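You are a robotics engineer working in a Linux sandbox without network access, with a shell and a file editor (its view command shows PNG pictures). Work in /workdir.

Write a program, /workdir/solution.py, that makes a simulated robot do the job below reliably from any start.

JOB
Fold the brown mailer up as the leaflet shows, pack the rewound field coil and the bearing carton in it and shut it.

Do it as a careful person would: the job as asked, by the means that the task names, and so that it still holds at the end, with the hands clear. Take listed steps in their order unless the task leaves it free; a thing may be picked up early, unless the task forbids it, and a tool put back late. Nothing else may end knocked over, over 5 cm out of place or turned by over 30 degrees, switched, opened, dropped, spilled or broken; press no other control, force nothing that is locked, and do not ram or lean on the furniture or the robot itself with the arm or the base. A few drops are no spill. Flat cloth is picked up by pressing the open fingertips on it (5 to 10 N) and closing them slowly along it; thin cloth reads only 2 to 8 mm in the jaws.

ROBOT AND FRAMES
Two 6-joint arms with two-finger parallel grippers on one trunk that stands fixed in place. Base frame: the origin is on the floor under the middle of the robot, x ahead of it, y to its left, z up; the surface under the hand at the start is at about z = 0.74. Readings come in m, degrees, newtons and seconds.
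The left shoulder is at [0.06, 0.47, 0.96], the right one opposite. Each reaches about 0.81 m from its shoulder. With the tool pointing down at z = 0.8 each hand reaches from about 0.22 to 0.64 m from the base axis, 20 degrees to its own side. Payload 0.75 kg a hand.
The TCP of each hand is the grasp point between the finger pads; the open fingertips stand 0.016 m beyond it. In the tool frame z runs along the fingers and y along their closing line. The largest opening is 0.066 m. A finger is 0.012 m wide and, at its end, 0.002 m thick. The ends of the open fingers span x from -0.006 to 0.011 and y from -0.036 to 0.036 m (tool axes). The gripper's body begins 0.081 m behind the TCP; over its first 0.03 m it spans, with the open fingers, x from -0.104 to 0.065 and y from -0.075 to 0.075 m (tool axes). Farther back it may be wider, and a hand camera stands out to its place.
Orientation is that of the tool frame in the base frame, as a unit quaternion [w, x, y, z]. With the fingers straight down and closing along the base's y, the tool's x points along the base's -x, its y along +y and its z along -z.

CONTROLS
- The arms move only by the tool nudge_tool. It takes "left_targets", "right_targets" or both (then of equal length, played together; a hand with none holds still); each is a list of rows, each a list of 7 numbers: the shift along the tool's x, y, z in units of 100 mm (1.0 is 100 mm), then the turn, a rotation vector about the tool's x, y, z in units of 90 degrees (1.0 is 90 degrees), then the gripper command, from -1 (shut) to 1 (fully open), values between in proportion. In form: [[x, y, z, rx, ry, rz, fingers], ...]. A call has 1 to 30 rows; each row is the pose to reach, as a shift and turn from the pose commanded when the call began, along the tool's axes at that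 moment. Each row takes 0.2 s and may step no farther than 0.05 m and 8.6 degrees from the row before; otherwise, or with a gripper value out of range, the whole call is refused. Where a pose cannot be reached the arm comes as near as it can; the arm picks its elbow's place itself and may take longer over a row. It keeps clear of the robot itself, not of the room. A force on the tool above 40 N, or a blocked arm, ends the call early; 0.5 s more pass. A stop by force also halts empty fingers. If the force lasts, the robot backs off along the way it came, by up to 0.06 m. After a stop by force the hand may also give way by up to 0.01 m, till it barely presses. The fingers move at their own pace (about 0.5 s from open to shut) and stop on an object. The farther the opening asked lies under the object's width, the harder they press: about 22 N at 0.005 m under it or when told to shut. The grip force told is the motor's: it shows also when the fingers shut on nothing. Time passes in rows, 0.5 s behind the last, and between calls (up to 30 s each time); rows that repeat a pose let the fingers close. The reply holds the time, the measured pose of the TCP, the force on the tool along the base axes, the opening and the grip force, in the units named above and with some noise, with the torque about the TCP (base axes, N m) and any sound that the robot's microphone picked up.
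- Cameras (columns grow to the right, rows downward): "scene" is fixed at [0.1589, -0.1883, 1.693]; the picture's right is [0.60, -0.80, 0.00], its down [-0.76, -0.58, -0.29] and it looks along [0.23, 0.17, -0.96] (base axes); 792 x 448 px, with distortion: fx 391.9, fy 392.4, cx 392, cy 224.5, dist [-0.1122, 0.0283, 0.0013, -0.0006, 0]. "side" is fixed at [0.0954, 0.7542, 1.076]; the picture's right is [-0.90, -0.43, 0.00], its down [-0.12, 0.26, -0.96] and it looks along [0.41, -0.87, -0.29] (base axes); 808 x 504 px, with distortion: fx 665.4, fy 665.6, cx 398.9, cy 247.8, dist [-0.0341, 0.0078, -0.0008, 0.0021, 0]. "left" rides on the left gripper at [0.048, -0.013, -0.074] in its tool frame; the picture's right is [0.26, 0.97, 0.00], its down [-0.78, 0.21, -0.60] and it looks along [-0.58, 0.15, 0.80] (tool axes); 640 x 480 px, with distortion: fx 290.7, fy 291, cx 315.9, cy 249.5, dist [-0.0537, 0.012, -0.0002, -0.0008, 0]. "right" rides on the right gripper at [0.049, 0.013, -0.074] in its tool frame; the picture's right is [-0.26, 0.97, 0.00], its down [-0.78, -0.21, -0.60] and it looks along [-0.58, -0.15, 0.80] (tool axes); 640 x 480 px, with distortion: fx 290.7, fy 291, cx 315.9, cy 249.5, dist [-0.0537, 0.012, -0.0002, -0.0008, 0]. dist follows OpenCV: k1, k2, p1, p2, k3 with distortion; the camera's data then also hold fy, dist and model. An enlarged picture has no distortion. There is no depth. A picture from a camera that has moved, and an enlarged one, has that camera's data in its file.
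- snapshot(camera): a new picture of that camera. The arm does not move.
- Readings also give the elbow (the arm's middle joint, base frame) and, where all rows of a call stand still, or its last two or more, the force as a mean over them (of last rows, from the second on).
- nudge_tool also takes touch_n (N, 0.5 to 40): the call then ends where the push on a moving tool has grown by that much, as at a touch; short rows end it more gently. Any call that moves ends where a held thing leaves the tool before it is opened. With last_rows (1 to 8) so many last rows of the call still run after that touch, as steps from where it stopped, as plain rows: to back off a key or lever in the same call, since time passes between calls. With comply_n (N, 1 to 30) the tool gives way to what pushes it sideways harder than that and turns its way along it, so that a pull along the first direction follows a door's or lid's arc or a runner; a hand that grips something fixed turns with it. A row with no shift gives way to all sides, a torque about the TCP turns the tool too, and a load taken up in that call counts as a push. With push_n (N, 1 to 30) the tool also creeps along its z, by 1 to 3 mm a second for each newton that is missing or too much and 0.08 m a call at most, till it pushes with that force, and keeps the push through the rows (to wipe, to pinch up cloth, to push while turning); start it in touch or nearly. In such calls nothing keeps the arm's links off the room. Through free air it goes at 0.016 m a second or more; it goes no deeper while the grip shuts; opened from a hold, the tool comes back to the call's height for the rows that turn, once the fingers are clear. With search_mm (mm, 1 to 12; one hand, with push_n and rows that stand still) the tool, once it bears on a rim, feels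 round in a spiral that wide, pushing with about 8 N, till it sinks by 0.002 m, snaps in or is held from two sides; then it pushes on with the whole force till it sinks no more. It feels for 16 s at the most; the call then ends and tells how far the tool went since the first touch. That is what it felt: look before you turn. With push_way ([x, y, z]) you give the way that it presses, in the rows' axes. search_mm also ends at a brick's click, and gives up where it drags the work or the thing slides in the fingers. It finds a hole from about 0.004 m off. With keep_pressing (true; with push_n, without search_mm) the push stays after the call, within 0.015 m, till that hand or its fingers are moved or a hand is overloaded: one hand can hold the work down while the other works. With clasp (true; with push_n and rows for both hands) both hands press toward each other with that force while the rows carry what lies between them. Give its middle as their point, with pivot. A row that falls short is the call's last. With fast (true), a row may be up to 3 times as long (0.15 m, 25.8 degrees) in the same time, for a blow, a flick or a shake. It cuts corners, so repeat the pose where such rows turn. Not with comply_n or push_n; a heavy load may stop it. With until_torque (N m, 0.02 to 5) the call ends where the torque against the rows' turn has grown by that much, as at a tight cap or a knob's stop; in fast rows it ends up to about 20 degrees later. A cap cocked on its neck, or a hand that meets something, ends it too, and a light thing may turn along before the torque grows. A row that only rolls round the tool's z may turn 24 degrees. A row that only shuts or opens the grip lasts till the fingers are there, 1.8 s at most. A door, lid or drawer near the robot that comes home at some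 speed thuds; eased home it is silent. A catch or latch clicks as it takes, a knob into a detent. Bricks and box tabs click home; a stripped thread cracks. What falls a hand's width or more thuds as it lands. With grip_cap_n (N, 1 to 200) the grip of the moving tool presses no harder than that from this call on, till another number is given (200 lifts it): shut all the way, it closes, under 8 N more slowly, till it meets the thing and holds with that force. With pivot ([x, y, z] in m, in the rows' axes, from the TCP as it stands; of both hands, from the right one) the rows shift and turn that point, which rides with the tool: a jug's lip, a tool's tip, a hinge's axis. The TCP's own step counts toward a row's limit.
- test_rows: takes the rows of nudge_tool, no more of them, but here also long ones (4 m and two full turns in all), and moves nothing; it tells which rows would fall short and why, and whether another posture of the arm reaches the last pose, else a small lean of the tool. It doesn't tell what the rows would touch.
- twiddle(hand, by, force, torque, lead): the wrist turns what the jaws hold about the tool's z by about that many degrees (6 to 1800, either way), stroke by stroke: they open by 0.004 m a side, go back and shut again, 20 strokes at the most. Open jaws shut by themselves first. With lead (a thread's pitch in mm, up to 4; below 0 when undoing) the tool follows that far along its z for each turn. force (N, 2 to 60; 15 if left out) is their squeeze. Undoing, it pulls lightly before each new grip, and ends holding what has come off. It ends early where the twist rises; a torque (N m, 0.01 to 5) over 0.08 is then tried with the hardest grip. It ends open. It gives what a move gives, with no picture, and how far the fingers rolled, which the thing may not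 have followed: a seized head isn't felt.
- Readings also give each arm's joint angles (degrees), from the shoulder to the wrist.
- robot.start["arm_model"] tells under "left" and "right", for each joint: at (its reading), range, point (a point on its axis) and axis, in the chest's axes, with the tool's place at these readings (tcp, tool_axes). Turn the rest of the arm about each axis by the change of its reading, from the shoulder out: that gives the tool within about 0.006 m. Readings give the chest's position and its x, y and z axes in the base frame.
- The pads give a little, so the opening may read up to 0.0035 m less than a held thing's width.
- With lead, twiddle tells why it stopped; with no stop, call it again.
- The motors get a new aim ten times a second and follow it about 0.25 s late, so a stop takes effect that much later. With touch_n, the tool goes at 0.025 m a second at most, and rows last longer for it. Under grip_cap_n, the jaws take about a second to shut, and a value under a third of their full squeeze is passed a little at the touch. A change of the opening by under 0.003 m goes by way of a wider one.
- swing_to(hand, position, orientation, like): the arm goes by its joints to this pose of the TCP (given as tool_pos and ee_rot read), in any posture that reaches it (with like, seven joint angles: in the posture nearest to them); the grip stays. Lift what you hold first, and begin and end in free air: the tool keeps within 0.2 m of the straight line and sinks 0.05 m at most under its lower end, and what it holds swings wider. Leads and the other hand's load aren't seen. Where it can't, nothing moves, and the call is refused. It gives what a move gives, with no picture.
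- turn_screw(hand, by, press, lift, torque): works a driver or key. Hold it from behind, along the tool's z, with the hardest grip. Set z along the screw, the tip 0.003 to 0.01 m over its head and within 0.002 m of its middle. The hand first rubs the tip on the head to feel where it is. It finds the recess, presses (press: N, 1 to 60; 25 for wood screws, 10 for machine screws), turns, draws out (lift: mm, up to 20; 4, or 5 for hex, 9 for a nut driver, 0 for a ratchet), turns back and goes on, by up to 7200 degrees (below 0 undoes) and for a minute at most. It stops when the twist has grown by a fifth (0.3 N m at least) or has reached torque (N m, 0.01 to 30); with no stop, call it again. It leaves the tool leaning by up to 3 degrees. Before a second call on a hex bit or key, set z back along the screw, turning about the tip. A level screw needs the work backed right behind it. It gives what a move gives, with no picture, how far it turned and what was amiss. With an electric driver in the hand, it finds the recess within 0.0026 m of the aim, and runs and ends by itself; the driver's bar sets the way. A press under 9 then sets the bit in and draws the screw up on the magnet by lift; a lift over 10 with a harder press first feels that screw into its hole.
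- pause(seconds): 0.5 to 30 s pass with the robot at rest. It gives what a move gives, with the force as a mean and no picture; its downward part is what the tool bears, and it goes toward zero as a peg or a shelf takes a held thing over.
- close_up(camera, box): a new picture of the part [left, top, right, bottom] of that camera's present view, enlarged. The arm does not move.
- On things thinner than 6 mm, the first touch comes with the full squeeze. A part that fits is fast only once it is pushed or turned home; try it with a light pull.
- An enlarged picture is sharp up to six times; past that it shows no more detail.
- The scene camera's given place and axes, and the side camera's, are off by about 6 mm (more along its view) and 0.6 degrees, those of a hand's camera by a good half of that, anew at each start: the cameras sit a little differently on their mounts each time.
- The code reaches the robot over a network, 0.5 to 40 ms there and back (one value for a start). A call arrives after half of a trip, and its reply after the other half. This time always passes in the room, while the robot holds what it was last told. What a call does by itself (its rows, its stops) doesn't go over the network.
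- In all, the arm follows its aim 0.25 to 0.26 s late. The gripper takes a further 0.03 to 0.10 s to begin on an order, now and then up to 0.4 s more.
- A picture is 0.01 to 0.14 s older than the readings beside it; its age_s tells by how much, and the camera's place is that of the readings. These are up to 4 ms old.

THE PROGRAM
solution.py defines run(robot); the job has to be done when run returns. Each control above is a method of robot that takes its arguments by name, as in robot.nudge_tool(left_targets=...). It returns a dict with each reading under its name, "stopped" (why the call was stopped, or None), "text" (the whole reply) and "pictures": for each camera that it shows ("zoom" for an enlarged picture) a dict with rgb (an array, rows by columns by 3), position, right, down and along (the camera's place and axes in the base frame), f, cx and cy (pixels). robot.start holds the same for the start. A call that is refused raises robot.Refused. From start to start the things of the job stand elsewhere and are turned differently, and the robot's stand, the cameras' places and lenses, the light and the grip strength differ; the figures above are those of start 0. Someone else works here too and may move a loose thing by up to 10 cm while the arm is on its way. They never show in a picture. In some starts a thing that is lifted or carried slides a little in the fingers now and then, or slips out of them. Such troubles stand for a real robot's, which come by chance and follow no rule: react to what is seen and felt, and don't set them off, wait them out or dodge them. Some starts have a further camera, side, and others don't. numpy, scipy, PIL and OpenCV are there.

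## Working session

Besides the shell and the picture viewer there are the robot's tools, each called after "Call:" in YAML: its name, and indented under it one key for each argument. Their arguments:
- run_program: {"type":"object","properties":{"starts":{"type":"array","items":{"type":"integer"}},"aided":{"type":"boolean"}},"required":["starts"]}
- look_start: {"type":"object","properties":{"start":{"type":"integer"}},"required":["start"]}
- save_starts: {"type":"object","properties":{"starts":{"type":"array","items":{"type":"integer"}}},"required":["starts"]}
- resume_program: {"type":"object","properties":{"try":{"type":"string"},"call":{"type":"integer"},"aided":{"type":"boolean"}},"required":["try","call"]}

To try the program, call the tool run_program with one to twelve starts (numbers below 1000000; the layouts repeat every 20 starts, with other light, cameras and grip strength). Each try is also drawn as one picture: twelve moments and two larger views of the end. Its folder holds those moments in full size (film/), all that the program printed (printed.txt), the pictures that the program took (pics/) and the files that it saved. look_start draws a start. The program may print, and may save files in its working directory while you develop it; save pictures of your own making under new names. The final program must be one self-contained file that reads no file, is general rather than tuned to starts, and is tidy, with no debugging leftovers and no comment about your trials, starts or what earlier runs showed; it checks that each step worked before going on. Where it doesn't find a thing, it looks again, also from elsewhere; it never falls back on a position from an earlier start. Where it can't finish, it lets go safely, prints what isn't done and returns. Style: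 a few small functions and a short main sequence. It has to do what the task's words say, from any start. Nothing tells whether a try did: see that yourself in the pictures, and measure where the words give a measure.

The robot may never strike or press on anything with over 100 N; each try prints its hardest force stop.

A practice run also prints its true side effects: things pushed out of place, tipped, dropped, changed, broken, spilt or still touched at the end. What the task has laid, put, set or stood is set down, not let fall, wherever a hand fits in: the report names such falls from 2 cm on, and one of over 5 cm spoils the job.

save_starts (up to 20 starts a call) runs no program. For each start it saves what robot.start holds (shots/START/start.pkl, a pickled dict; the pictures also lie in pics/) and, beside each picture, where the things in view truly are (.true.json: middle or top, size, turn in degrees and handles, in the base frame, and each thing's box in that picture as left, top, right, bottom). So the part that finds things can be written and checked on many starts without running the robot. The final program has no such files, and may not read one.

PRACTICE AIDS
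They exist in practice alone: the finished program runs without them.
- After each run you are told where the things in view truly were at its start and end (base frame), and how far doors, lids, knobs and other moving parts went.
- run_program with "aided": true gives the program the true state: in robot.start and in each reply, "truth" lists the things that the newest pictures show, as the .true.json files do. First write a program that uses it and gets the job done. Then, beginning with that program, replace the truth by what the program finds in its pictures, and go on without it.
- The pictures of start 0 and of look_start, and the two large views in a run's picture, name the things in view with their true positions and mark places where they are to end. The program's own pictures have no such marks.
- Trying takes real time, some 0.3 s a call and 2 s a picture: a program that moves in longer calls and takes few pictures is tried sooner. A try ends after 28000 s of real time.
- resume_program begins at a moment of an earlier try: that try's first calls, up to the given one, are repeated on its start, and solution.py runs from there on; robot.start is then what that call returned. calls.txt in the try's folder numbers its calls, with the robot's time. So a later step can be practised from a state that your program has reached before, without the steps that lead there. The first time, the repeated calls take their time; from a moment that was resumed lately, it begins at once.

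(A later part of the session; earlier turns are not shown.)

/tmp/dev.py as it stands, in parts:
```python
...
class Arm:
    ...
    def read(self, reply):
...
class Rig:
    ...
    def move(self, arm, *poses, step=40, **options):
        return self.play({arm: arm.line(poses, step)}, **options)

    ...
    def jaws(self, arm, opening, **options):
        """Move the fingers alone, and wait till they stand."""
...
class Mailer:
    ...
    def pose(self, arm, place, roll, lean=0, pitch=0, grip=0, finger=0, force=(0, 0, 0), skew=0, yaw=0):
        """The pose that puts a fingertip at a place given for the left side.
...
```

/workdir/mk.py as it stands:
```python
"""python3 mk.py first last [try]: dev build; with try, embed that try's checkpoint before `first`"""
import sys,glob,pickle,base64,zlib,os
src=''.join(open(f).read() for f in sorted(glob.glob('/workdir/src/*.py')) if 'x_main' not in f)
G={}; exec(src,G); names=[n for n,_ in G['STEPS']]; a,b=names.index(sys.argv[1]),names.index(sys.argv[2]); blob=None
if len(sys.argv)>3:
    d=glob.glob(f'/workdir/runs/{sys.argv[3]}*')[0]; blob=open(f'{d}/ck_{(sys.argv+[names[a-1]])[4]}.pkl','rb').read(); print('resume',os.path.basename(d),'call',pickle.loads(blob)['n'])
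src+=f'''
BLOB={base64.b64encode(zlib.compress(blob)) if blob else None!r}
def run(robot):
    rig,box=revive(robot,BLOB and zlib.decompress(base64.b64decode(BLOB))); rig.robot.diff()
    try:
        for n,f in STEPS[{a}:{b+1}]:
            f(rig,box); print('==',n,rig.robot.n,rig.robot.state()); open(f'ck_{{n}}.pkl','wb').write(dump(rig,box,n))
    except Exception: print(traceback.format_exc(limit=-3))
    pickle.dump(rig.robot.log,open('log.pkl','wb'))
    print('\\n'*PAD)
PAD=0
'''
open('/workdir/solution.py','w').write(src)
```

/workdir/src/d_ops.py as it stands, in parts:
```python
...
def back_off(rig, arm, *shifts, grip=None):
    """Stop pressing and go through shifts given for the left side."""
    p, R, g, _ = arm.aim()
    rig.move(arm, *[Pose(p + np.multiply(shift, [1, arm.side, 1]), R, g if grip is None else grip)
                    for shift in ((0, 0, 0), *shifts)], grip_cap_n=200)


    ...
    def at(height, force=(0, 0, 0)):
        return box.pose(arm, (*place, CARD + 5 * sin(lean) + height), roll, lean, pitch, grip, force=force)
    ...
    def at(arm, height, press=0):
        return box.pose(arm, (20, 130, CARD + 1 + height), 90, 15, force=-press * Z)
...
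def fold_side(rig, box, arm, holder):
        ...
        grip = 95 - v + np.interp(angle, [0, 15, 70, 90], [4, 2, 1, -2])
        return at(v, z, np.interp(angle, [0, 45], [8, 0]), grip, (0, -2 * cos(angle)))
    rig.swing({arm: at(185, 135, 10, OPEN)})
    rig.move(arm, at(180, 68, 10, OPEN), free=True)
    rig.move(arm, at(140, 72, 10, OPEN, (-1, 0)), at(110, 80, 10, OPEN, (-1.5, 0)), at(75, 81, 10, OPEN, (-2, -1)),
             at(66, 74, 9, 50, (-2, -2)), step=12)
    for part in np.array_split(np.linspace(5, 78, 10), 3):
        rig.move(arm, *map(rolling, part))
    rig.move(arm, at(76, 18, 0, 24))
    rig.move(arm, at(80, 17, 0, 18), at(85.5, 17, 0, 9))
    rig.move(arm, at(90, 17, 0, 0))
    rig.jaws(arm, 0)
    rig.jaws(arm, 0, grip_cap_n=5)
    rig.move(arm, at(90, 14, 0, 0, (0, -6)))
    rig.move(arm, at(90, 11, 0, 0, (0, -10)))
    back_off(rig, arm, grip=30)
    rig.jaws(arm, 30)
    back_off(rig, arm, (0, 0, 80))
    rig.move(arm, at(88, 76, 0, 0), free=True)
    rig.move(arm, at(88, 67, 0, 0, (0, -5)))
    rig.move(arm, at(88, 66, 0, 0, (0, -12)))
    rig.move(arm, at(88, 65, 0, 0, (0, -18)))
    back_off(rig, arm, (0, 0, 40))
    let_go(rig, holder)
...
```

```bash
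cd /workdir && head -42 runs/035_start0/printed.txt | cut -c1-150
```

```text
inferred {'left outer': 47}
173 t372 L18 tip(-11,217,130.2) e(-0.3,-0.1,0.9) op63.8 | F=89 B=80 lt=34 li=6 rfe=89 rbe=89 at=(344,39,0,h2,t0)
174 t373 L3 tip(-11,211,62.3) e(0.4,-1.1,-0.1) op63.8 | lo=46
175 t376 L12 tip(-11,91,70.5) e(-0.0,0.3,0.3) op49.0 | B=81 lbe=91 lo=90 lt=60 li=20
176 t378 L4 tip(-10,77,49.0) e(1.5,0.8,-0.7) op40.1 | B=82 lbe=89 lo=88 lt=71 li=52
177 t380 L3 tip(-13,80,33.8) e(-0.5,1.0,-0.3) op35.3 | lt=82 li=62
178 t381 L3 tip(-9,85,25.9) e(2.9,0.1,3.9) op19.8 | B=83 lfe=92 lbe=93 lo=90 lt=81 li=84 at=(344,38,0,h2,t0)
179 t382 L1 tip(-10,85,21.2) e(1.7,-2.6,3.2) op24.1 | lfe=89 lbe=89 lo=89 lt=82 li=82
180 t383 L2 tip(-9,91,19.9) e(2.5,0.5,2.9) op8.9 | lfe=90 lbe=90 lo=90 lt=69 li=111 at=(345,38,0,h2,t0)
181 t384 L1 tip(-10,91,19.9) e(2.4,0.6,2.9) op8.4 | 
182 t385 L2 tip(-9,91,20.0) e(2.5,0.6,3.0) op8.4 | 
183 t386 L2 tip(-10,90,19.3) e(2.4,0.5,2.3) op9.1 | lt=71 li=109
184 t387 L2 tip(-10,91,19.2) e(2.4,0.7,2.1) op9.1 | 
185 t388 L1 tip(-10,90,13.4) e(1.8,0.6,-0.6) op9.4 | lfe=89 lbe=89 lt=74 li=107
186 t388 L1 tip(-12,91,8.0) e(0.0,0.7,-3.0) op9.4 | lfe=90 lbe=90 li=106
187 t390 L1 tip(-12,92,9.5) e(-0.4,1.6,-1.5) op30.5 | li=105
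188 t390 L2 tip(-12,91,9.7) e(-0.1,1.3,-1.3) op30.5 | 
189 t392 L3 tip(-12,91,88.6) e(0.2,1.4,-2.4) op30.5 | 
190 t393 L2 tip(-10,88,78.2) e(2.1,-0.3,2.2) op0.0 | 
SOUND 191 heard: click, click
191 t393 L1 tip(-11,89,68.1) e(0.9,0.7,1.1) op0.0 | lt=80 li=99
192 t394 L1 tip(-11,88,68.0) e(1.0,0.2,2.0) op0.0 | lbe=91
193 t395 L1 tip(-11,88,67.6) e(1.1,0.1,2.6) op0.0 | lt=83 li=96
194 t396 L3 tip(-13,89,101.9) e(-0.7,0.4,-3.1) op0.0 | lbe=90 lt=84
195 t397 R1 tip(-57,-47,52.2) e(0.8,0.3,1.1) op2.4 | at=(346,39,0,h1,t0)
196 t399 R2 tip(-57,-47,52.3) e(1.0,0.5,1.2) op39.7 | at=(346,40,0,h1,t0)
197 t400 R3 tip(-59,-48,98.0) e(-0.9,-0.6,-3.0) op39.7 | 
198 t406 L26 tip(14,235,143.5) e(0.4,0.7,-1.2) op65.9 R26 tip(-4,-270,145.3) e(-0.4,1.0,0.6) op65.6 | 
== sideL 198 lbe=90 lo=90 lt=84 li=96 rt=1 ri=1 at=(346,40,0,h1,t0)
inferred {'front': 88, 'back': 84, 'right outer': 1}
201 t412 L26 tip(-56,51,105.3) e(0.5,0.7,-0.7) op50.1 | B=84
202 t413 L3 tip(-56,51,51.0) e(0.1,1.0,-0.0) op50.1 | 
203 t414 L2 tip(-57,51,50.0) e(-0.7,0.9,-1.0) op2.7 | at=(345,40,0,h1,t0)
204 t415 L2 tip(-57,51,50.0) e(-0.7,0.9,-1.0) op2.7 | 
205 t419 R19 tip(-14,-247,125.1) e(-0.7,-1.1,-0.2) op65.6 | 
206 t420 R3 tip(-13,-246,81.1) e(0.7,-0.1,0.8) op65.6 | at=(346,40,0,h1,t0)
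207 t421 L2 tip(-48,65,90.3) e(0.2,1.5,-3.7) op2.7 | at=(348,46,43,h2,t12)
208 t423 R4 tip(-15,-171,75.3) e(-1.6,-0.5,0.0) op65.6 | at=(347,46,43,h2,t12)
209 t424 L3 tip(-55,52,53.4) e(1.7,1.9,2.4) op2.7 | ro=16 rt=7 ri=6 at=(348,40,5,h3,t2)
210 t425 L1 tip(-54,53,51.3) e(2.1,3.2,0.4) op2.7 | ro=17 rt=6 ri=5 at=(349,41,4,h2,t2)
211 t426 R6 tip(-14,-134,120.3) e(-0.7,0.0,-0.4) op65.7 | ro=50 at=(348,41,3,h1,t1)
212 t428 R6 tip(-14,-68,122.3) e(-1.1,-0.5,-0.7) op52.3 | rfe=90 rbe=90 ro=90 at=(346,41,1,h1,t0)
```

```bash
cd /workdir
python3 - <<'E'
s=open('src/d_ops.py').read()
a=s.index("    rig.move(arm, at(76, 18, 0, 24))"); b=s.index("    back_off(rig, arm, grip=30)")
s=s[:a]+'''    def astride(lean, grip, v=90, z=12, force=0):
        return box.pose(arm, (-12, v, z), 0, lean, 8, grip, force=(0, 0, force))
    rig.move(arm, astride(-5, 28, 83))
    rig.move(arm, astride(-3, 20, 85), astride(0, 10, 88), astride(4, 0), astride(6, 0))
    rig.jaws(arm, 0)
    rig.move(arm, astride(0, 0))
    rig.move(arm, astride(-5, 0))
    rig.move(arm, astride(-9, 0))
    rig.move(arm, astride(0, 0))
'''+s[b:]
open('src/d_ops.py','w').write(s)
E
python3 mk.py sideR sideR 035
```

```text
resume 035_start0 call 214
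```

Call:
resume_program:
  try: "035_start0"
  call: 214
  aided: true

```text
start 0: the program ran to its end; ended at 469 s after 27 calls; force stops 0; side effects: none; picture: runs/036_start0/film.png
truly, at the start (base frame, m): brown mailer middle [0.349, 0.038, 0.741], turned -70.0 degrees; rewound field coil middle [0.471, -0.202, 0.748], turned -18.0 degrees; brown mailer inside top [0.353, 0.039, 0.743], turned -70.0 degrees; bearing carton middle [0.356, -0.248, 0.748], turned -115.0 degrees; brown mailer right inner wall middle [0.417, -0.144, 0.741], turned to 0.0 degrees (shut 90.0, open 0.0); brown mailer right wall top middle [0.405, -0.112, 0.741], turned to 0.0 degrees (shut 90.0, open 0.0); brown mailer right front ear middle [0.308, -0.1, 0.741], turned to -0.0 degrees (shut 90.0, open 0.0); brown mailer right outer wall middle [0.393, -0.08, 0.741], turned to -0.0 degrees (shut 90.0, open 0.0); brown mailer left outer wall middle [0.306, 0.155, 0.741], turned to -0.0 degrees (shut 90.0, open 0.0); brown mailer left back ear middle [0.391, 0.176, 0.741], turned to 0.0 degrees (shut 90.0, open 0.0); brown mailer left wall top middle [0.294, 0.188, 0.741], turned to 0.0 degrees (shut 90.0, open 0.0); brown mailer back wall middle [0.432, 0.068, 0.741], turned to -0.0 degrees (shut 90.0, open 0.0); brown mailer left front ear middle [0.228, 0.115, 0.741], turned to -0.0 degrees (shut 90.0, open 0.0); brown mailer front wall middle [0.267, 0.007, 0.741], turned to 0.0 degrees (shut 90.0, open 0.0); brown mailer left inner wall middle [0.282, 0.22, 0.741], turned to 0.0 degrees (shut 90.0, open 0.0); brown mailer right back ear middle [0.47, -0.04, 0.741], turned to 0.0 degrees (shut 90.0, open 0.0)
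truly, at the end (base frame, m): brown mailer middle [0.347, 0.039, 0.741], turned -89.0 degrees; rewound field coil middle [0.471, -0.202, 0.748], turned -18.0 degrees; brown mailer inside top [0.351, 0.04, 0.743], turned -89.0 degrees; bearing carton middle [0.356, -0.248, 0.748], turned -115.0 degrees; brown mailer left lid wing middle [0.412, 0.146, 0.859], turned to -0.4 degrees (shut 90.0, open 0.0); yellow pilot lamp middle [0.37, 0.351, 0.763], turned -90.0 degrees; red link plug middle [0.31, 0.349, 0.762], turned -90.0 degrees; brown mailer left wall top middle [0.345, 0.13, 0.805], turned to 83.3 degrees (shut 90.0, open 0.0); brown mailer right lid wing middle [0.417, -0.064, 0.859], turned to -0.0 degrees (shut 90.0, open 0.0); brown mailer left outer wall middle [0.345, 0.133, 0.773], turned to 89.6 degrees (shut 90.0, open 0.0); red pilot lamp middle [0.37, 0.395, 0.763], turned -90.0 degrees; blue link plug middle [0.31, 0.395, 0.762], turned -90.0 degrees; brown mailer left back ear middle [0.379, 0.13, 0.774], turned to 89.5 degrees (shut 90.0, open 0.0); brown mailer left inner wall middle [0.345, 0.126, 0.774], turned to 96.0 degrees (shut 90.0, open 0.0); brown mailer left front ear middle [0.313, 0.129, 0.772], turned to 89.5 degrees (shut 90.0, open 0.0); lamp block middle [0.34, 0.395, 0.747], turned -90.0 degrees
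truly, parts that move: brown mailer right inner wall turns from 90 (shut) to 0 (open) degrees: 0 at the start, 0 to 109.9 on the way, 89.1 at the end; brown mailer right wall top turns from 90 (shut) to 0 (open) degrees: 0 at the start, 0 to 91.9 on the way, 90.2 at the end; brown mailer right front ear turns from 90 (shut) to 0 (open) degrees: -0 at the start, -0 to 90 on the way, 89.5 at the end; brown mailer right outer wall turns from 90 (shut) to 0 (open) degrees: -0 at the start, -0 to 90.4 on the way, 89.5 at the end; brown mailer left outer wall turns from 90 (shut) to 0 (open) degrees: -0 at the start, -0 to 90.4 on the way, 89.6 at the end; brown mailer left back ear turns from 90 (shut) to 0 (open) degrees: 0 at the start, 0 to 92.6 on the way, 89.5 at the end; brown mailer left wall top turns from 90 (shut) to 0 (open) degrees: 0 at the start, 0 to 83.4 on the way, 83.3 at the end; brown mailer back wall turns from 90 (shut) to 0 (open) degrees: -0 at the start, -0 to 84.4 on the way, 84.4 at the end
inferred {'right outer': 61}
217 t437 R18 tip(-11,-218,127.7) e(-0.2,-0.3,-1.6) op63.5 | lt=83 rt=38 at=(346,41,1,h0,t0)
218 t438 R3 tip(-10,-211,62.0) e(0.8,1.6,-0.4) op63.5 | rbe=89 ro=46
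219 t441 R12 tip(-16,-87,70.5) e(-4.0,3.5,0.4) op49.4 | rfe=90 rbe=90 ro=90 rt=71 ri=7
220 t442 R4 tip(-12,-76,51.5) e(-0.4,0.4,1.7) op39.6 | rt=89 ri=27 at=(346,41,0,h0,t0)
221 t444 R3 tip(-14,-78,34.6) e(-1.5,1.3,0.5) op35.5 | rt=90 ri=50 at=(346,41,1,h0,t0)
222 t445 R3 tip(-11,-84,28.1) e(1.3,1.0,6.1) op20.5 | rt=91 ri=72 at=(346,41,0,h1,t0)
223 t446 R1 tip(-12,-82,14.7) e(0.1,1.0,2.7) op27.9 | rfe=89 rbe=89 ro=89 rt=92 ri=70 at=(346,41,1,h1,t0)
224 t448 R4 tip(-11,-90,15.1) e(0.6,0.5,3.1) op9.3 | rfe=90 rbe=90 ro=90 rt=70 ri=110 at=(346,41,0,h1,t0)
225 t449 R2 tip(-11,-89,15.2) e(0.6,0.5,3.1) op9.3 | 
226 t450 R1 tip(-12,-90,15.2) e(-0.4,-0.3,3.2) op8.5 | rt=75 ri=105 at=(346,41,1,h0,t0)
227 t450 R1 tip(-12,-90,14.8) e(0.1,-0.0,2.8) op8.8 | rt=79 ri=102 at=(346,41,0,h0,t0)
SOUND 228 heard: click, click
228 t451 R1 tip(-10,-90,14.9) e(1.8,-0.5,3.0) op10.5 | rt=80 ri=101 at=(347,42,1,h1,t0)
229 t452 R2 tip(-10,-89,13.7) e(1.9,0.5,1.7) op8.4 | 
230 t453 R1 tip(-13,-91,10.3) e(-0.5,-1.4,-1.7) op30.5 | rt=79 ri=100
231 t454 R2 tip(-13,-92,10.0) e(-0.7,-1.6,-2.0) op30.5 | 
232 t455 R4 tip(-12,-90,90.1) e(0.1,-0.2,-1.9) op30.5 | 
233 t456 R2 tip(-11,-88,76.5) e(0.8,0.1,0.5) op0.0 | 
234 t457 R1 tip(-13,-88,68.1) e(-1.1,0.0,1.1) op0.0 | rt=80 at=(347,42,0,h1,t0)
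235 t458 R1 tip(-13,-88,67.6) e(-0.9,0.1,1.6) op0.0 | rt=84 ri=95
236 t459 R1 tip(-13,-88,66.9) e(-0.9,0.2,2.0) op0.0 | rt=89 ri=91
237 t460 R3 tip(-13,-88,103.4) e(-0.7,-0.3,-1.6) op0.0 | rt=90 ri=89 at=(347,42,1,h1,t0)
238 t460 L1 tip(-57,50,49.7) e(0.6,2.2,-1.2) op2.6 | at=(347,40,1,h1,t0)
239 t462 L2 tip(-57,48,50.3) e(-0.0,1.0,-0.7) op39.6 | at=(347,39,0,h1,t0)
240 t463 L3 tip(-57,49,99.7) e(-0.0,1.0,-1.3) op39.6 | 
241 t468 L26 tip(6,230,144.5) e(-0.3,-1.2,-0.2) op65.7 R26 tip(1,-274,145.0) e(0.8,0.6,0.3) op65.8 | 
== sideR 241 lfe=90 lbe=90 lo=90 lt=83 li=96 at=(347,39,0,h1,t0)
```

```bash
cd /workdir && ls && wc -l src/*.py && cat src/a_arm.py src/b_box.py
```

```text
__pycache__
kin.py
last.sh
mk.py
mont.py
old
pics
rep.py
runs
shots
sim.py
solution.py
src
start0
tmp
vis0.py
  278 src/a_arm.py
   82 src/b_box.py
  280 src/d_ops.py
   70 src/y_dev.py
   20 src/z_steps.py
  730 total
"""Fold the brown mailer, pack the field coil and the bearing carton in it, and shut it.

Lengths are in mm. The mailer's frame has its origin under the middle of the floor panel, u toward
the lid, v to the left and z up. Moves are written for the left hand and mirrored for the right.
"""
from collections import namedtuple

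import cv2
import numpy as np
from scipy.ndimage import map_coordinates
from scipy.optimize import least_squares
from scipy.spatial.transform import Rotation

rad = np.radians
X, Y, Z = np.eye(3)


class Trouble(Exception):
    """A step that could not be done."""


def turn(vector):
    return Rotation.from_rotvec(vector).as_matrix()


def rotvec(matrix):
    return Rotation.from_matrix(matrix).as_rotvec()


def about(axis, degrees):
    return turn(np.multiply(axis, rad(degrees)))


def cos(degrees):
    return np.cos(rad(degrees))


def sin(degrees):
    return np.sin(rad(degrees))


# ---------------------------------------------------------------- arms

UPPER_ARM, FOREARM, HAND = np.array([59.55, 0, 300]), 300, 199.8
LIMITS = rad([[-175, -104, 2, -175, -105, -175], [175, 70, 178, 175, 126, 175]])
STIFFNESS = 1000 * np.array([43, 265, 227, 10.4, 60, 10.4])
TIP = np.array([2.5, 0, 15.3])
OPEN = 66
MIDDLE = np.array([350, 0, 850])

# A tool's place and axes, the jaws' opening, and the force and torque that the tool is to exert there.
Pose = namedtuple("Pose", "place axes grip load", defaults=[np.zeros(6)])


def chain(side, q):
    """The tool's place and axes, and each joint's place and axis."""
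    shoulder = np.array([60, 470 * side, 960])
    waist = turn(Z * q[0])
    upper = waist @ turn(Y * q[1])
    fore = upper @ turn(Y * q[2])
    rolled = fore @ turn(Z * q[3])
    tool = rolled @ turn(Y * q[4]) @ turn(Z * q[5])
    elbow = shoulder + upper @ UPPER_ARM
    wrist = elbow + fore[:, 2] * FOREARM
    places = np.array([shoulder, shoulder, elbow, wrist, wrist, wrist])
    axes = np.array([Z, waist[:, 1], waist[:, 1], fore[:, 2], rolled[:, 1], tool[:, 2]])
    return wrist + tool[:, 2] * HAND, tool, places, axes


def forward(side, q):
    return chain(side, q)[:2]


def jacobian(side, q):
    p, _, places, axes = chain(side, q)
    return np.vstack([np.cross(axes, p - places).T, axes.T])


def inverse(side, p, R, near):
    """The joint angles for a pose; of the wrist's two postures, the one nearer to `near`."""
    w = p - R[:, 2] * HAND - [60, 470 * side, 960]
    upper, kink = np.linalg.norm(UPPER_ARM), np.arctan2(UPPER_ARM[0], UPPER_ARM[2])
    bend = np.arccos(np.clip((w @ w - upper ** 2 - FOREARM ** 2) / (2 * upper * FOREARM), -1, 1))
    waist = np.arctan2(w[1], w[0])
    lift = np.arctan2(np.hypot(*w[:2]), w[2]) - np.arctan2(FOREARM * np.sin(bend), upper + FOREARM * np.cos(bend))
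    W = (turn(Z * waist) @ turn(Y * (lift + bend))).T @ R
    postures = [np.array([waist, lift - kink, bend + kink, np.arctan2(s * W[1, 2], s * W[0, 2]),
                          s * np.arccos(np.clip(W[2, 2], -1, 1)), np.arctan2(s * W[2, 1], -s * W[2, 0])]) for s in (1, -1)]
    return min(postures, key=lambda q: np.linalg.norm(q - near))


def gap(a, b):
    """Shift and turn that lead from pose b to pose a."""
    return np.r_[a[0] - b[0], rotvec(a[1] @ b[1].T)]


class Arm:
    """One arm, with a running estimate of how its soft joints trail their commands.

    The estimate holds the error of the remembered command (6 numbers), each joint's friction
    band (6) and steady lag (6), and what the arm's weight adds to lag (3) and band (2).
    """

    def __init__(self, name, reply):
        self.name, self.side = name, 1 if name == "left" else -1
        self.offset, self.way, self.grip = np.zeros(6), np.zeros(6), OPEN
        self.state = np.r_[np.zeros(6), rad([.15, .7, .45, .25, .2, .2]), np.zeros(11)]
        self.doubt = np.diag(rad([0] * 6 + [.06, .2, .15, .1, .1, .1, .05, .2, .15, .05, .1, .05,
                                            .5, .3, .2, .2, .2]) ** 2)
        self.read(reply)
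        self.restart()

    def read(self, reply):
        q = rad(np.delete(reply[self.name + "_joint angles"], 2)) * [self.side * -1, 1, 1, self.side * -1, 1, self.side * -1]
        told = (1000 * np.array(reply[self.name + "_tool_pos"]),
                Rotation.from_quat(np.roll(reply[self.name + "_ee_rot"], -1)).as_matrix())
        weight = np.array([10] * 3 + [1000] * 3)
        self.q = q + np.linalg.lstsq(np.vstack([jacobian(self.side, q) * weight[:, None], 2000 * np.eye(6)]),
                                     np.r_[gap(told, forward(self.side, q)) * weight, np.zeros(6)], rcond=None)[0]
        self.opening = 1000 * reply[self.name + "_opening"]

    def restart(self):
        """Take up from where the arm stands, as the robot does after a stop."""
        self.goal, self.sent, self.load = self.q.copy(), forward(self.side, self.q), np.zeros(6)
        self.doubt[:6], self.doubt[:, :6] = 0, 0
        self.doubt[:6, :6] = np.diag([4] * 3 + [.01] * 3) ** 2

    def lag_terms(self, q, way):
        p, R, places, axes = chain(self.side, q)
        lever = -np.cross(axes, p - 120 * R[:, 2] - places)[:, 2] / [1, 500, 300, 1, 80, 1]
        weight = np.zeros((6, 5))
        weight[[1, 2, 4], [0, 1, 2]] = lever[[1, 2, 4]]
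        weight[[1, 2], [3, 4]] = way[1:3] * (1 - abs(lever[1:3]))
        return np.hstack([-np.diag(way), np.eye(6), weight])

    def command(self, q, way, load):
        """Joint command under which the arm comes to q and exerts this load there."""
        return q - self.lag_terms(q, way) @ self.state[6:] + jacobian(self.side, q).T @ load / STIFFNESS

    def learn(self, before):
        """Kalman update from a stop in free air."""
        moved = ((abs(self.q - before) > rad(.1)) | ((self.goal - self.q) * self.way > 0)) & (self.way != 0)
        here, J = forward(self.side, self.q), jacobian(self.side, self.q)
        carry = np.eye(6)
        carry[:3, 3:] = np.cross(here[0] - MIDDLE, np.eye(3))
        H = np.hstack([carry, J @ self.lag_terms(self.q, self.way)])
        noise = J * (rad([.05, .12, .1, .12, .1, .12]) * np.where(moved, 1, 8)) ** 2 @ J.T
        self.doubt += np.diag(rad([0] * 6 + [.005] * 6 + [.01, .03, .03, .02, .02, .02] + [0] * 5) ** 2)
        gain = self.doubt @ H.T @ np.linalg.inv(H @ self.doubt @ H.T + noise + np.diag([.2] * 3 + [.001] * 3) ** 2)
        self.state += gain @ (gap(here, self.sent) - H @ self.state)
        self.doubt -= gain @ H @ self.doubt
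        fix = carry @ self.state[:6]
        self.sent = self.sent[0] + fix[:3], turn(fix[3:]) @ self.sent[1]
        self.state[:6] = 0

    def joints(self, pose, near):
        q = inverse(self.side, *pose[:2], near) - self.offset
        if (q < LIMITS[0]).any() or (q > LIMITS[1]).any():
            raise Trouble(f"a place is out of the {self.name} arm's reach")
        return q

    def actual(self):
        return Pose(*forward(self.side, self.q + self.offset), self.grip, self.load)

    def aim(self):
        return Pose(*forward(self.side, self.goal + self.offset), self.grip, self.load)

    def line(self, poses, step):
        """Joint rows along straight lines through the poses."""
        rows, q, (p0, R0, _, f0) = [], self.goal, self.aim()
        for p, R, g, f in poses:
            w = rotvec(R0.T @ R)
            n = max(1, int(np.ceil(max(np.linalg.norm(p - p0) / step, np.linalg.norm(w) / rad(7.5)) - .01)))
            for t in np.arange(1, n + 1) / n:
                q = self.joints((p0 + (p - p0) * t, R0 @ turn(w * t)), q)
                rows.append((q, g, f0 + (f - f0) * t))
            p0, R0, f0 = p, R, f
        return rows


class Rig:
    """Both arms: turns lists of poses into calls of the robot."""

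    def __init__(self, robot):
        self.robot, self.reply = robot, robot.start
        self.left, self.right = Arm("left", robot.start), Arm("right", robot.start)

    def take(self, reply):
        self.reply = reply
        self.left.read(reply)
        self.right.read(reply)

    def send(self, plans, **options):
        """Play rows of (command, goal, way, grip, load), cut up into the steps that the robot takes."""
        rows, last = [], {arm: inverse(arm.side, *arm.sent, arm.goal) for arm in plans}
        for k in range(max(map(len, plans.values()))):
            row = {arm: plan[min(k, len(plan) - 1)] for arm, plan in plans.items()}
            steps = [gap(forward(arm.side, row[arm][0]), forward(arm.side, last[arm])) for arm in plans]
            n = max(1, *(int(np.ceil(max(np.linalg.norm(s[:3]) / 46, np.linalg.norm(s[3:]) / rad(8.1)))) for s in steps))
            rows += [{arm: (last[arm] + (row[arm][0] - last[arm]) * j / n, *row[arm][1:]) for arm in plans}
                     for j in range(1, n + 1)]
            last = {arm: row[arm][0] for arm in plans}
        for first in range(0, len(rows), 30):
            targets = {arm.name + "_targets": [] for arm in plans}
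            for arm in plans:
                p0, R0 = arm.sent
                for row in rows[first:first + 30]:
                    command, arm.goal, arm.way, arm.grip, arm.load = row[arm]
                    p, R = arm.sent = forward(arm.side, command)
                    targets[arm.name + "_targets"].append(
                        np.r_[R0.T @ (p - p0) / 100, rotvec(R0.T @ R) / rad(90), min(2 * arm.grip / OPEN - 1, 1)].tolist())
            self.take(self.robot.nudge_tool(**targets, **options))
            short = [why for key, why in self.reply.items() if "out of reach" in key]
            if short or self.reply["stopped"]:
                for arm in plans:
                    arm.restart()
                if short:
                    raise Trouble(f"a move fell short: {short[0]}")
                return False
        return True

    def play(self, paths, rest=False, free=False, **options):
        """Follow joint rows. rest: end with the joints' friction unloaded; free: the path ends in
        free air, where lag can be learned."""
        plans = {}
        for arm, rows in paths.items():
            way, mark, plans[arm] = arm.way, arm.q, []
            for q, grip, load in rows + rows[-1:] * free:
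                moves = abs(q - mark) > rad(.04)
                way, mark = np.where(moves, np.sign(q - mark), way), np.where(moves, q, mark)
                plans[arm].append((arm.command(q, way, load), q, way, grip, load))
            if rest:
                plans[arm].append((arm.command(q, 0 * way, load), q, 0 * way, grip, load))
        before = {arm: arm.q for arm in paths}
        done = self.send(plans, **options)
        for arm in paths if done and free else ():
            arm.learn(before[arm])
        return done

    def move(self, arm, *poses, step=40, **options):
        return self.play({arm: arm.line(poses, step)}, **options)

    def swing(self, targets, flipped=()):
        """Go through free air by the joints, both arms at once if both are given. The arms named
        in `flipped` end with the wrist bent upward."""
        paths = {}
        for arm, pose in targets.items():
            q = arm.joints(pose, np.eye(6)[4] * (-999 if arm in flipped else 999))
            steps = jacobian(arm.side, (q + arm.goal) / 2) @ (q - arm.goal)
            n = 1 + int(max(np.linalg.norm(steps[:3]) / 42, np.linalg.norm(steps[3:]) / rad(7.4)))
            paths[arm] = [(arm.goal + (q - arm.goal) * k / n, pose.grip, pose.load) for k in range(1, n + 1)]
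        return self.play(paths, free=True, grip_cap_n=200)

    def reach(self, arm, *poses, within=.8, step=40):
        """Move through free air and trim the last pose until the arm truly stands there."""
        self.move(arm, *poses, step=step, free=True)
        for _ in range(3):
            if np.linalg.norm(arm.actual()[0] - poses[-1][0]) < within:
                break
            self.move(arm, poses[-1], free=True)

    def press(self, arm, load):
        """Exert another load where the arm stands."""
        return self.send({arm: [(arm.command(arm.goal, np.zeros(6), load), arm.goal, np.zeros(6), arm.grip, load)]})

    def jaws(self, arm, opening, **options):
        """Move the fingers alone, and wait till they stand."""
        for _ in range(4):
            before = arm.opening
            self.take(self.robot.nudge_tool(**{arm.name + "_targets": [[0] * 6 + [2 * opening / OPEN - 1]] * 2}, **options))
            arm.grip = opening
            if self.reply["stopped"]:
                arm.restart()
            if abs(arm.opening - before) < .5 or abs(arm.opening - opening) < 1:
                break

    def wait(self, seconds):
        self.take(self.robot.pause(seconds=seconds))


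# ---------------------------------------------------------------- the mailer

CARD = 3
EAR = [(59.6, 90), (118, 90), (116, 116.7), (101, 142), (63.5, 142), (59.6, 139)]
WING = [(123, 82), (222.5, 82), (203.5, 136), (169, 136), (153, 125), (138, 112), (128.5, 99.5), (124.5, 90)]
TUCK = [(228.6, 77.5), (266, 77.5), (274, 76), (280.4, 71.5), (284.9, 65), (286.5, 57)]


def band(u0, u1, v0, v1):
    return [(u0, v0), (u1, v0), (u1, v1), (u0, v1)]


def die_cut():
    """Each panel's parent, a point on its crease, the crease's axis and its outline on the flat blank."""
    panels = {"floor": (None, (0, 0), X, band(-56.5, 56.5, -93.3, 93.3)),
              "front": ("floor", (-56.5, 0), Y, band(-119.5, -56.5, -90, 90)),
              "back": ("floor", (56.5, 0), -Y, band(56.5, 119.5, -90, 90)),
              "lid": ("back", (119.5, 0), -Y, band(119.5, 228.6, -82, 82)),
              "tuck": ("lid", (228.6, 0), -Y, [(u, -v) for u, v in TUCK] + TUCK[::-1])}
    for name, s in ("left ", 1), ("right ", -1):
        for part, parent, v, outline in (
                ("front ear", "front", 90, [(-u, v) for u, v in EAR[::-1]]), ("back ear", "back", 90, EAR),
                ("wing", "lid", 82, WING), ("outer", "floor", 93.3, band(-58, 58, 93.3, 156.3)),
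                ("top", name + "outer", 156.3, band(-54, 54, 156.3, 163.1)),
                ("inner", name + "top", 163.1, [(-54, 163.1), (54, 163.1), (51, 224.2), (-51, 224.2)])):
            panels[name + part] = parent, (0, s * v), s * X, [(a, s * b) for a, b in outline[::s]]
    return panels


PANELS = die_cut()


def unfold(folds, R=np.eye(3), p=np.zeros(3)):
    """For each panel, the turn and shift that carry it from the flat blank to its place."""
    frames = {None: (R, p)}
    for name, (parent, point, axis, _) in PANELS.items():
        R, p = frames[parent]
        folded = R @ about(axis, folds[name])
        frames[name] = folded, p + (R - folded) @ np.r_[point, CARD / 2]
    return frames


class Mailer:
    """Where the mailer lies and how far each crease is folded (degrees)."""

    def __init__(self, origin, heading):
        self.origin, self.heading, self.folds = np.array(origin, float), heading, dict.fromkeys(PANELS, 0.)

    def frames(self):
        return unfold(self.folds, about(Z, self.heading), self.origin)

    def fold(self, arm, part):
        return self.folds[part if part in PANELS else f"{arm.name} {part}"]

    def spot(self, arm, point, folds):
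        """Where a point of the flat blank comes under these folds, and which way the card faces there.

        The point lies on the last panel named, and is given for the left side."""
        names = [part if part in PANELS else "left " + part for part in folds]
        present = {name: self.folds[name.replace("left", arm.name)] for name in PANELS}
        R, p = unfold(present | dict(zip(names, folds.values())))[names[-1]]
        return R @ point + p, R[:, 2]

    def tipped(self, pose, point, axis, angle):
        """Where a hand that holds the mailer goes when the mailer is turned about a line."""
        M = about(Z, self.heading)
        centre, R = self.origin + M @ point, about(M @ axis / np.linalg.norm(axis), angle)
        return pose._replace(place=centre + R @ (pose.place - centre), axes=R @ pose.axes)

    def pose(self, arm, place, roll, lean=0, pitch=0, grip=0, finger=0, force=(0, 0, 0), skew=0, yaw=0):
        """The pose that puts a fingertip at a place given for the left side.

        The hand, pointing down, has its camera at the bearing `roll` from u; then it leans
        toward its own side and pitches toward the robot. finger: 1 or -1 along the left
        tool's y, or 0 for midway between both.
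        """
        s, M = arm.side, about(Z, self.heading)
        R = M @ about(Z, s * yaw) @ about(Y, -pitch) @ about(X, -s * lean) @ about(Z, s * roll) @ np.diag([1, -1, -1]) @ about(Y, skew)
        tip, force = R @ (TIP + Y * s * finger * grip / 2), M @ np.multiply(force, [1, s, 1])
        return Pose(self.origin + M @ np.multiply(place, [1, s, 1]) - tip, R, grip, np.r_[force, np.cross(tip, force)])
```

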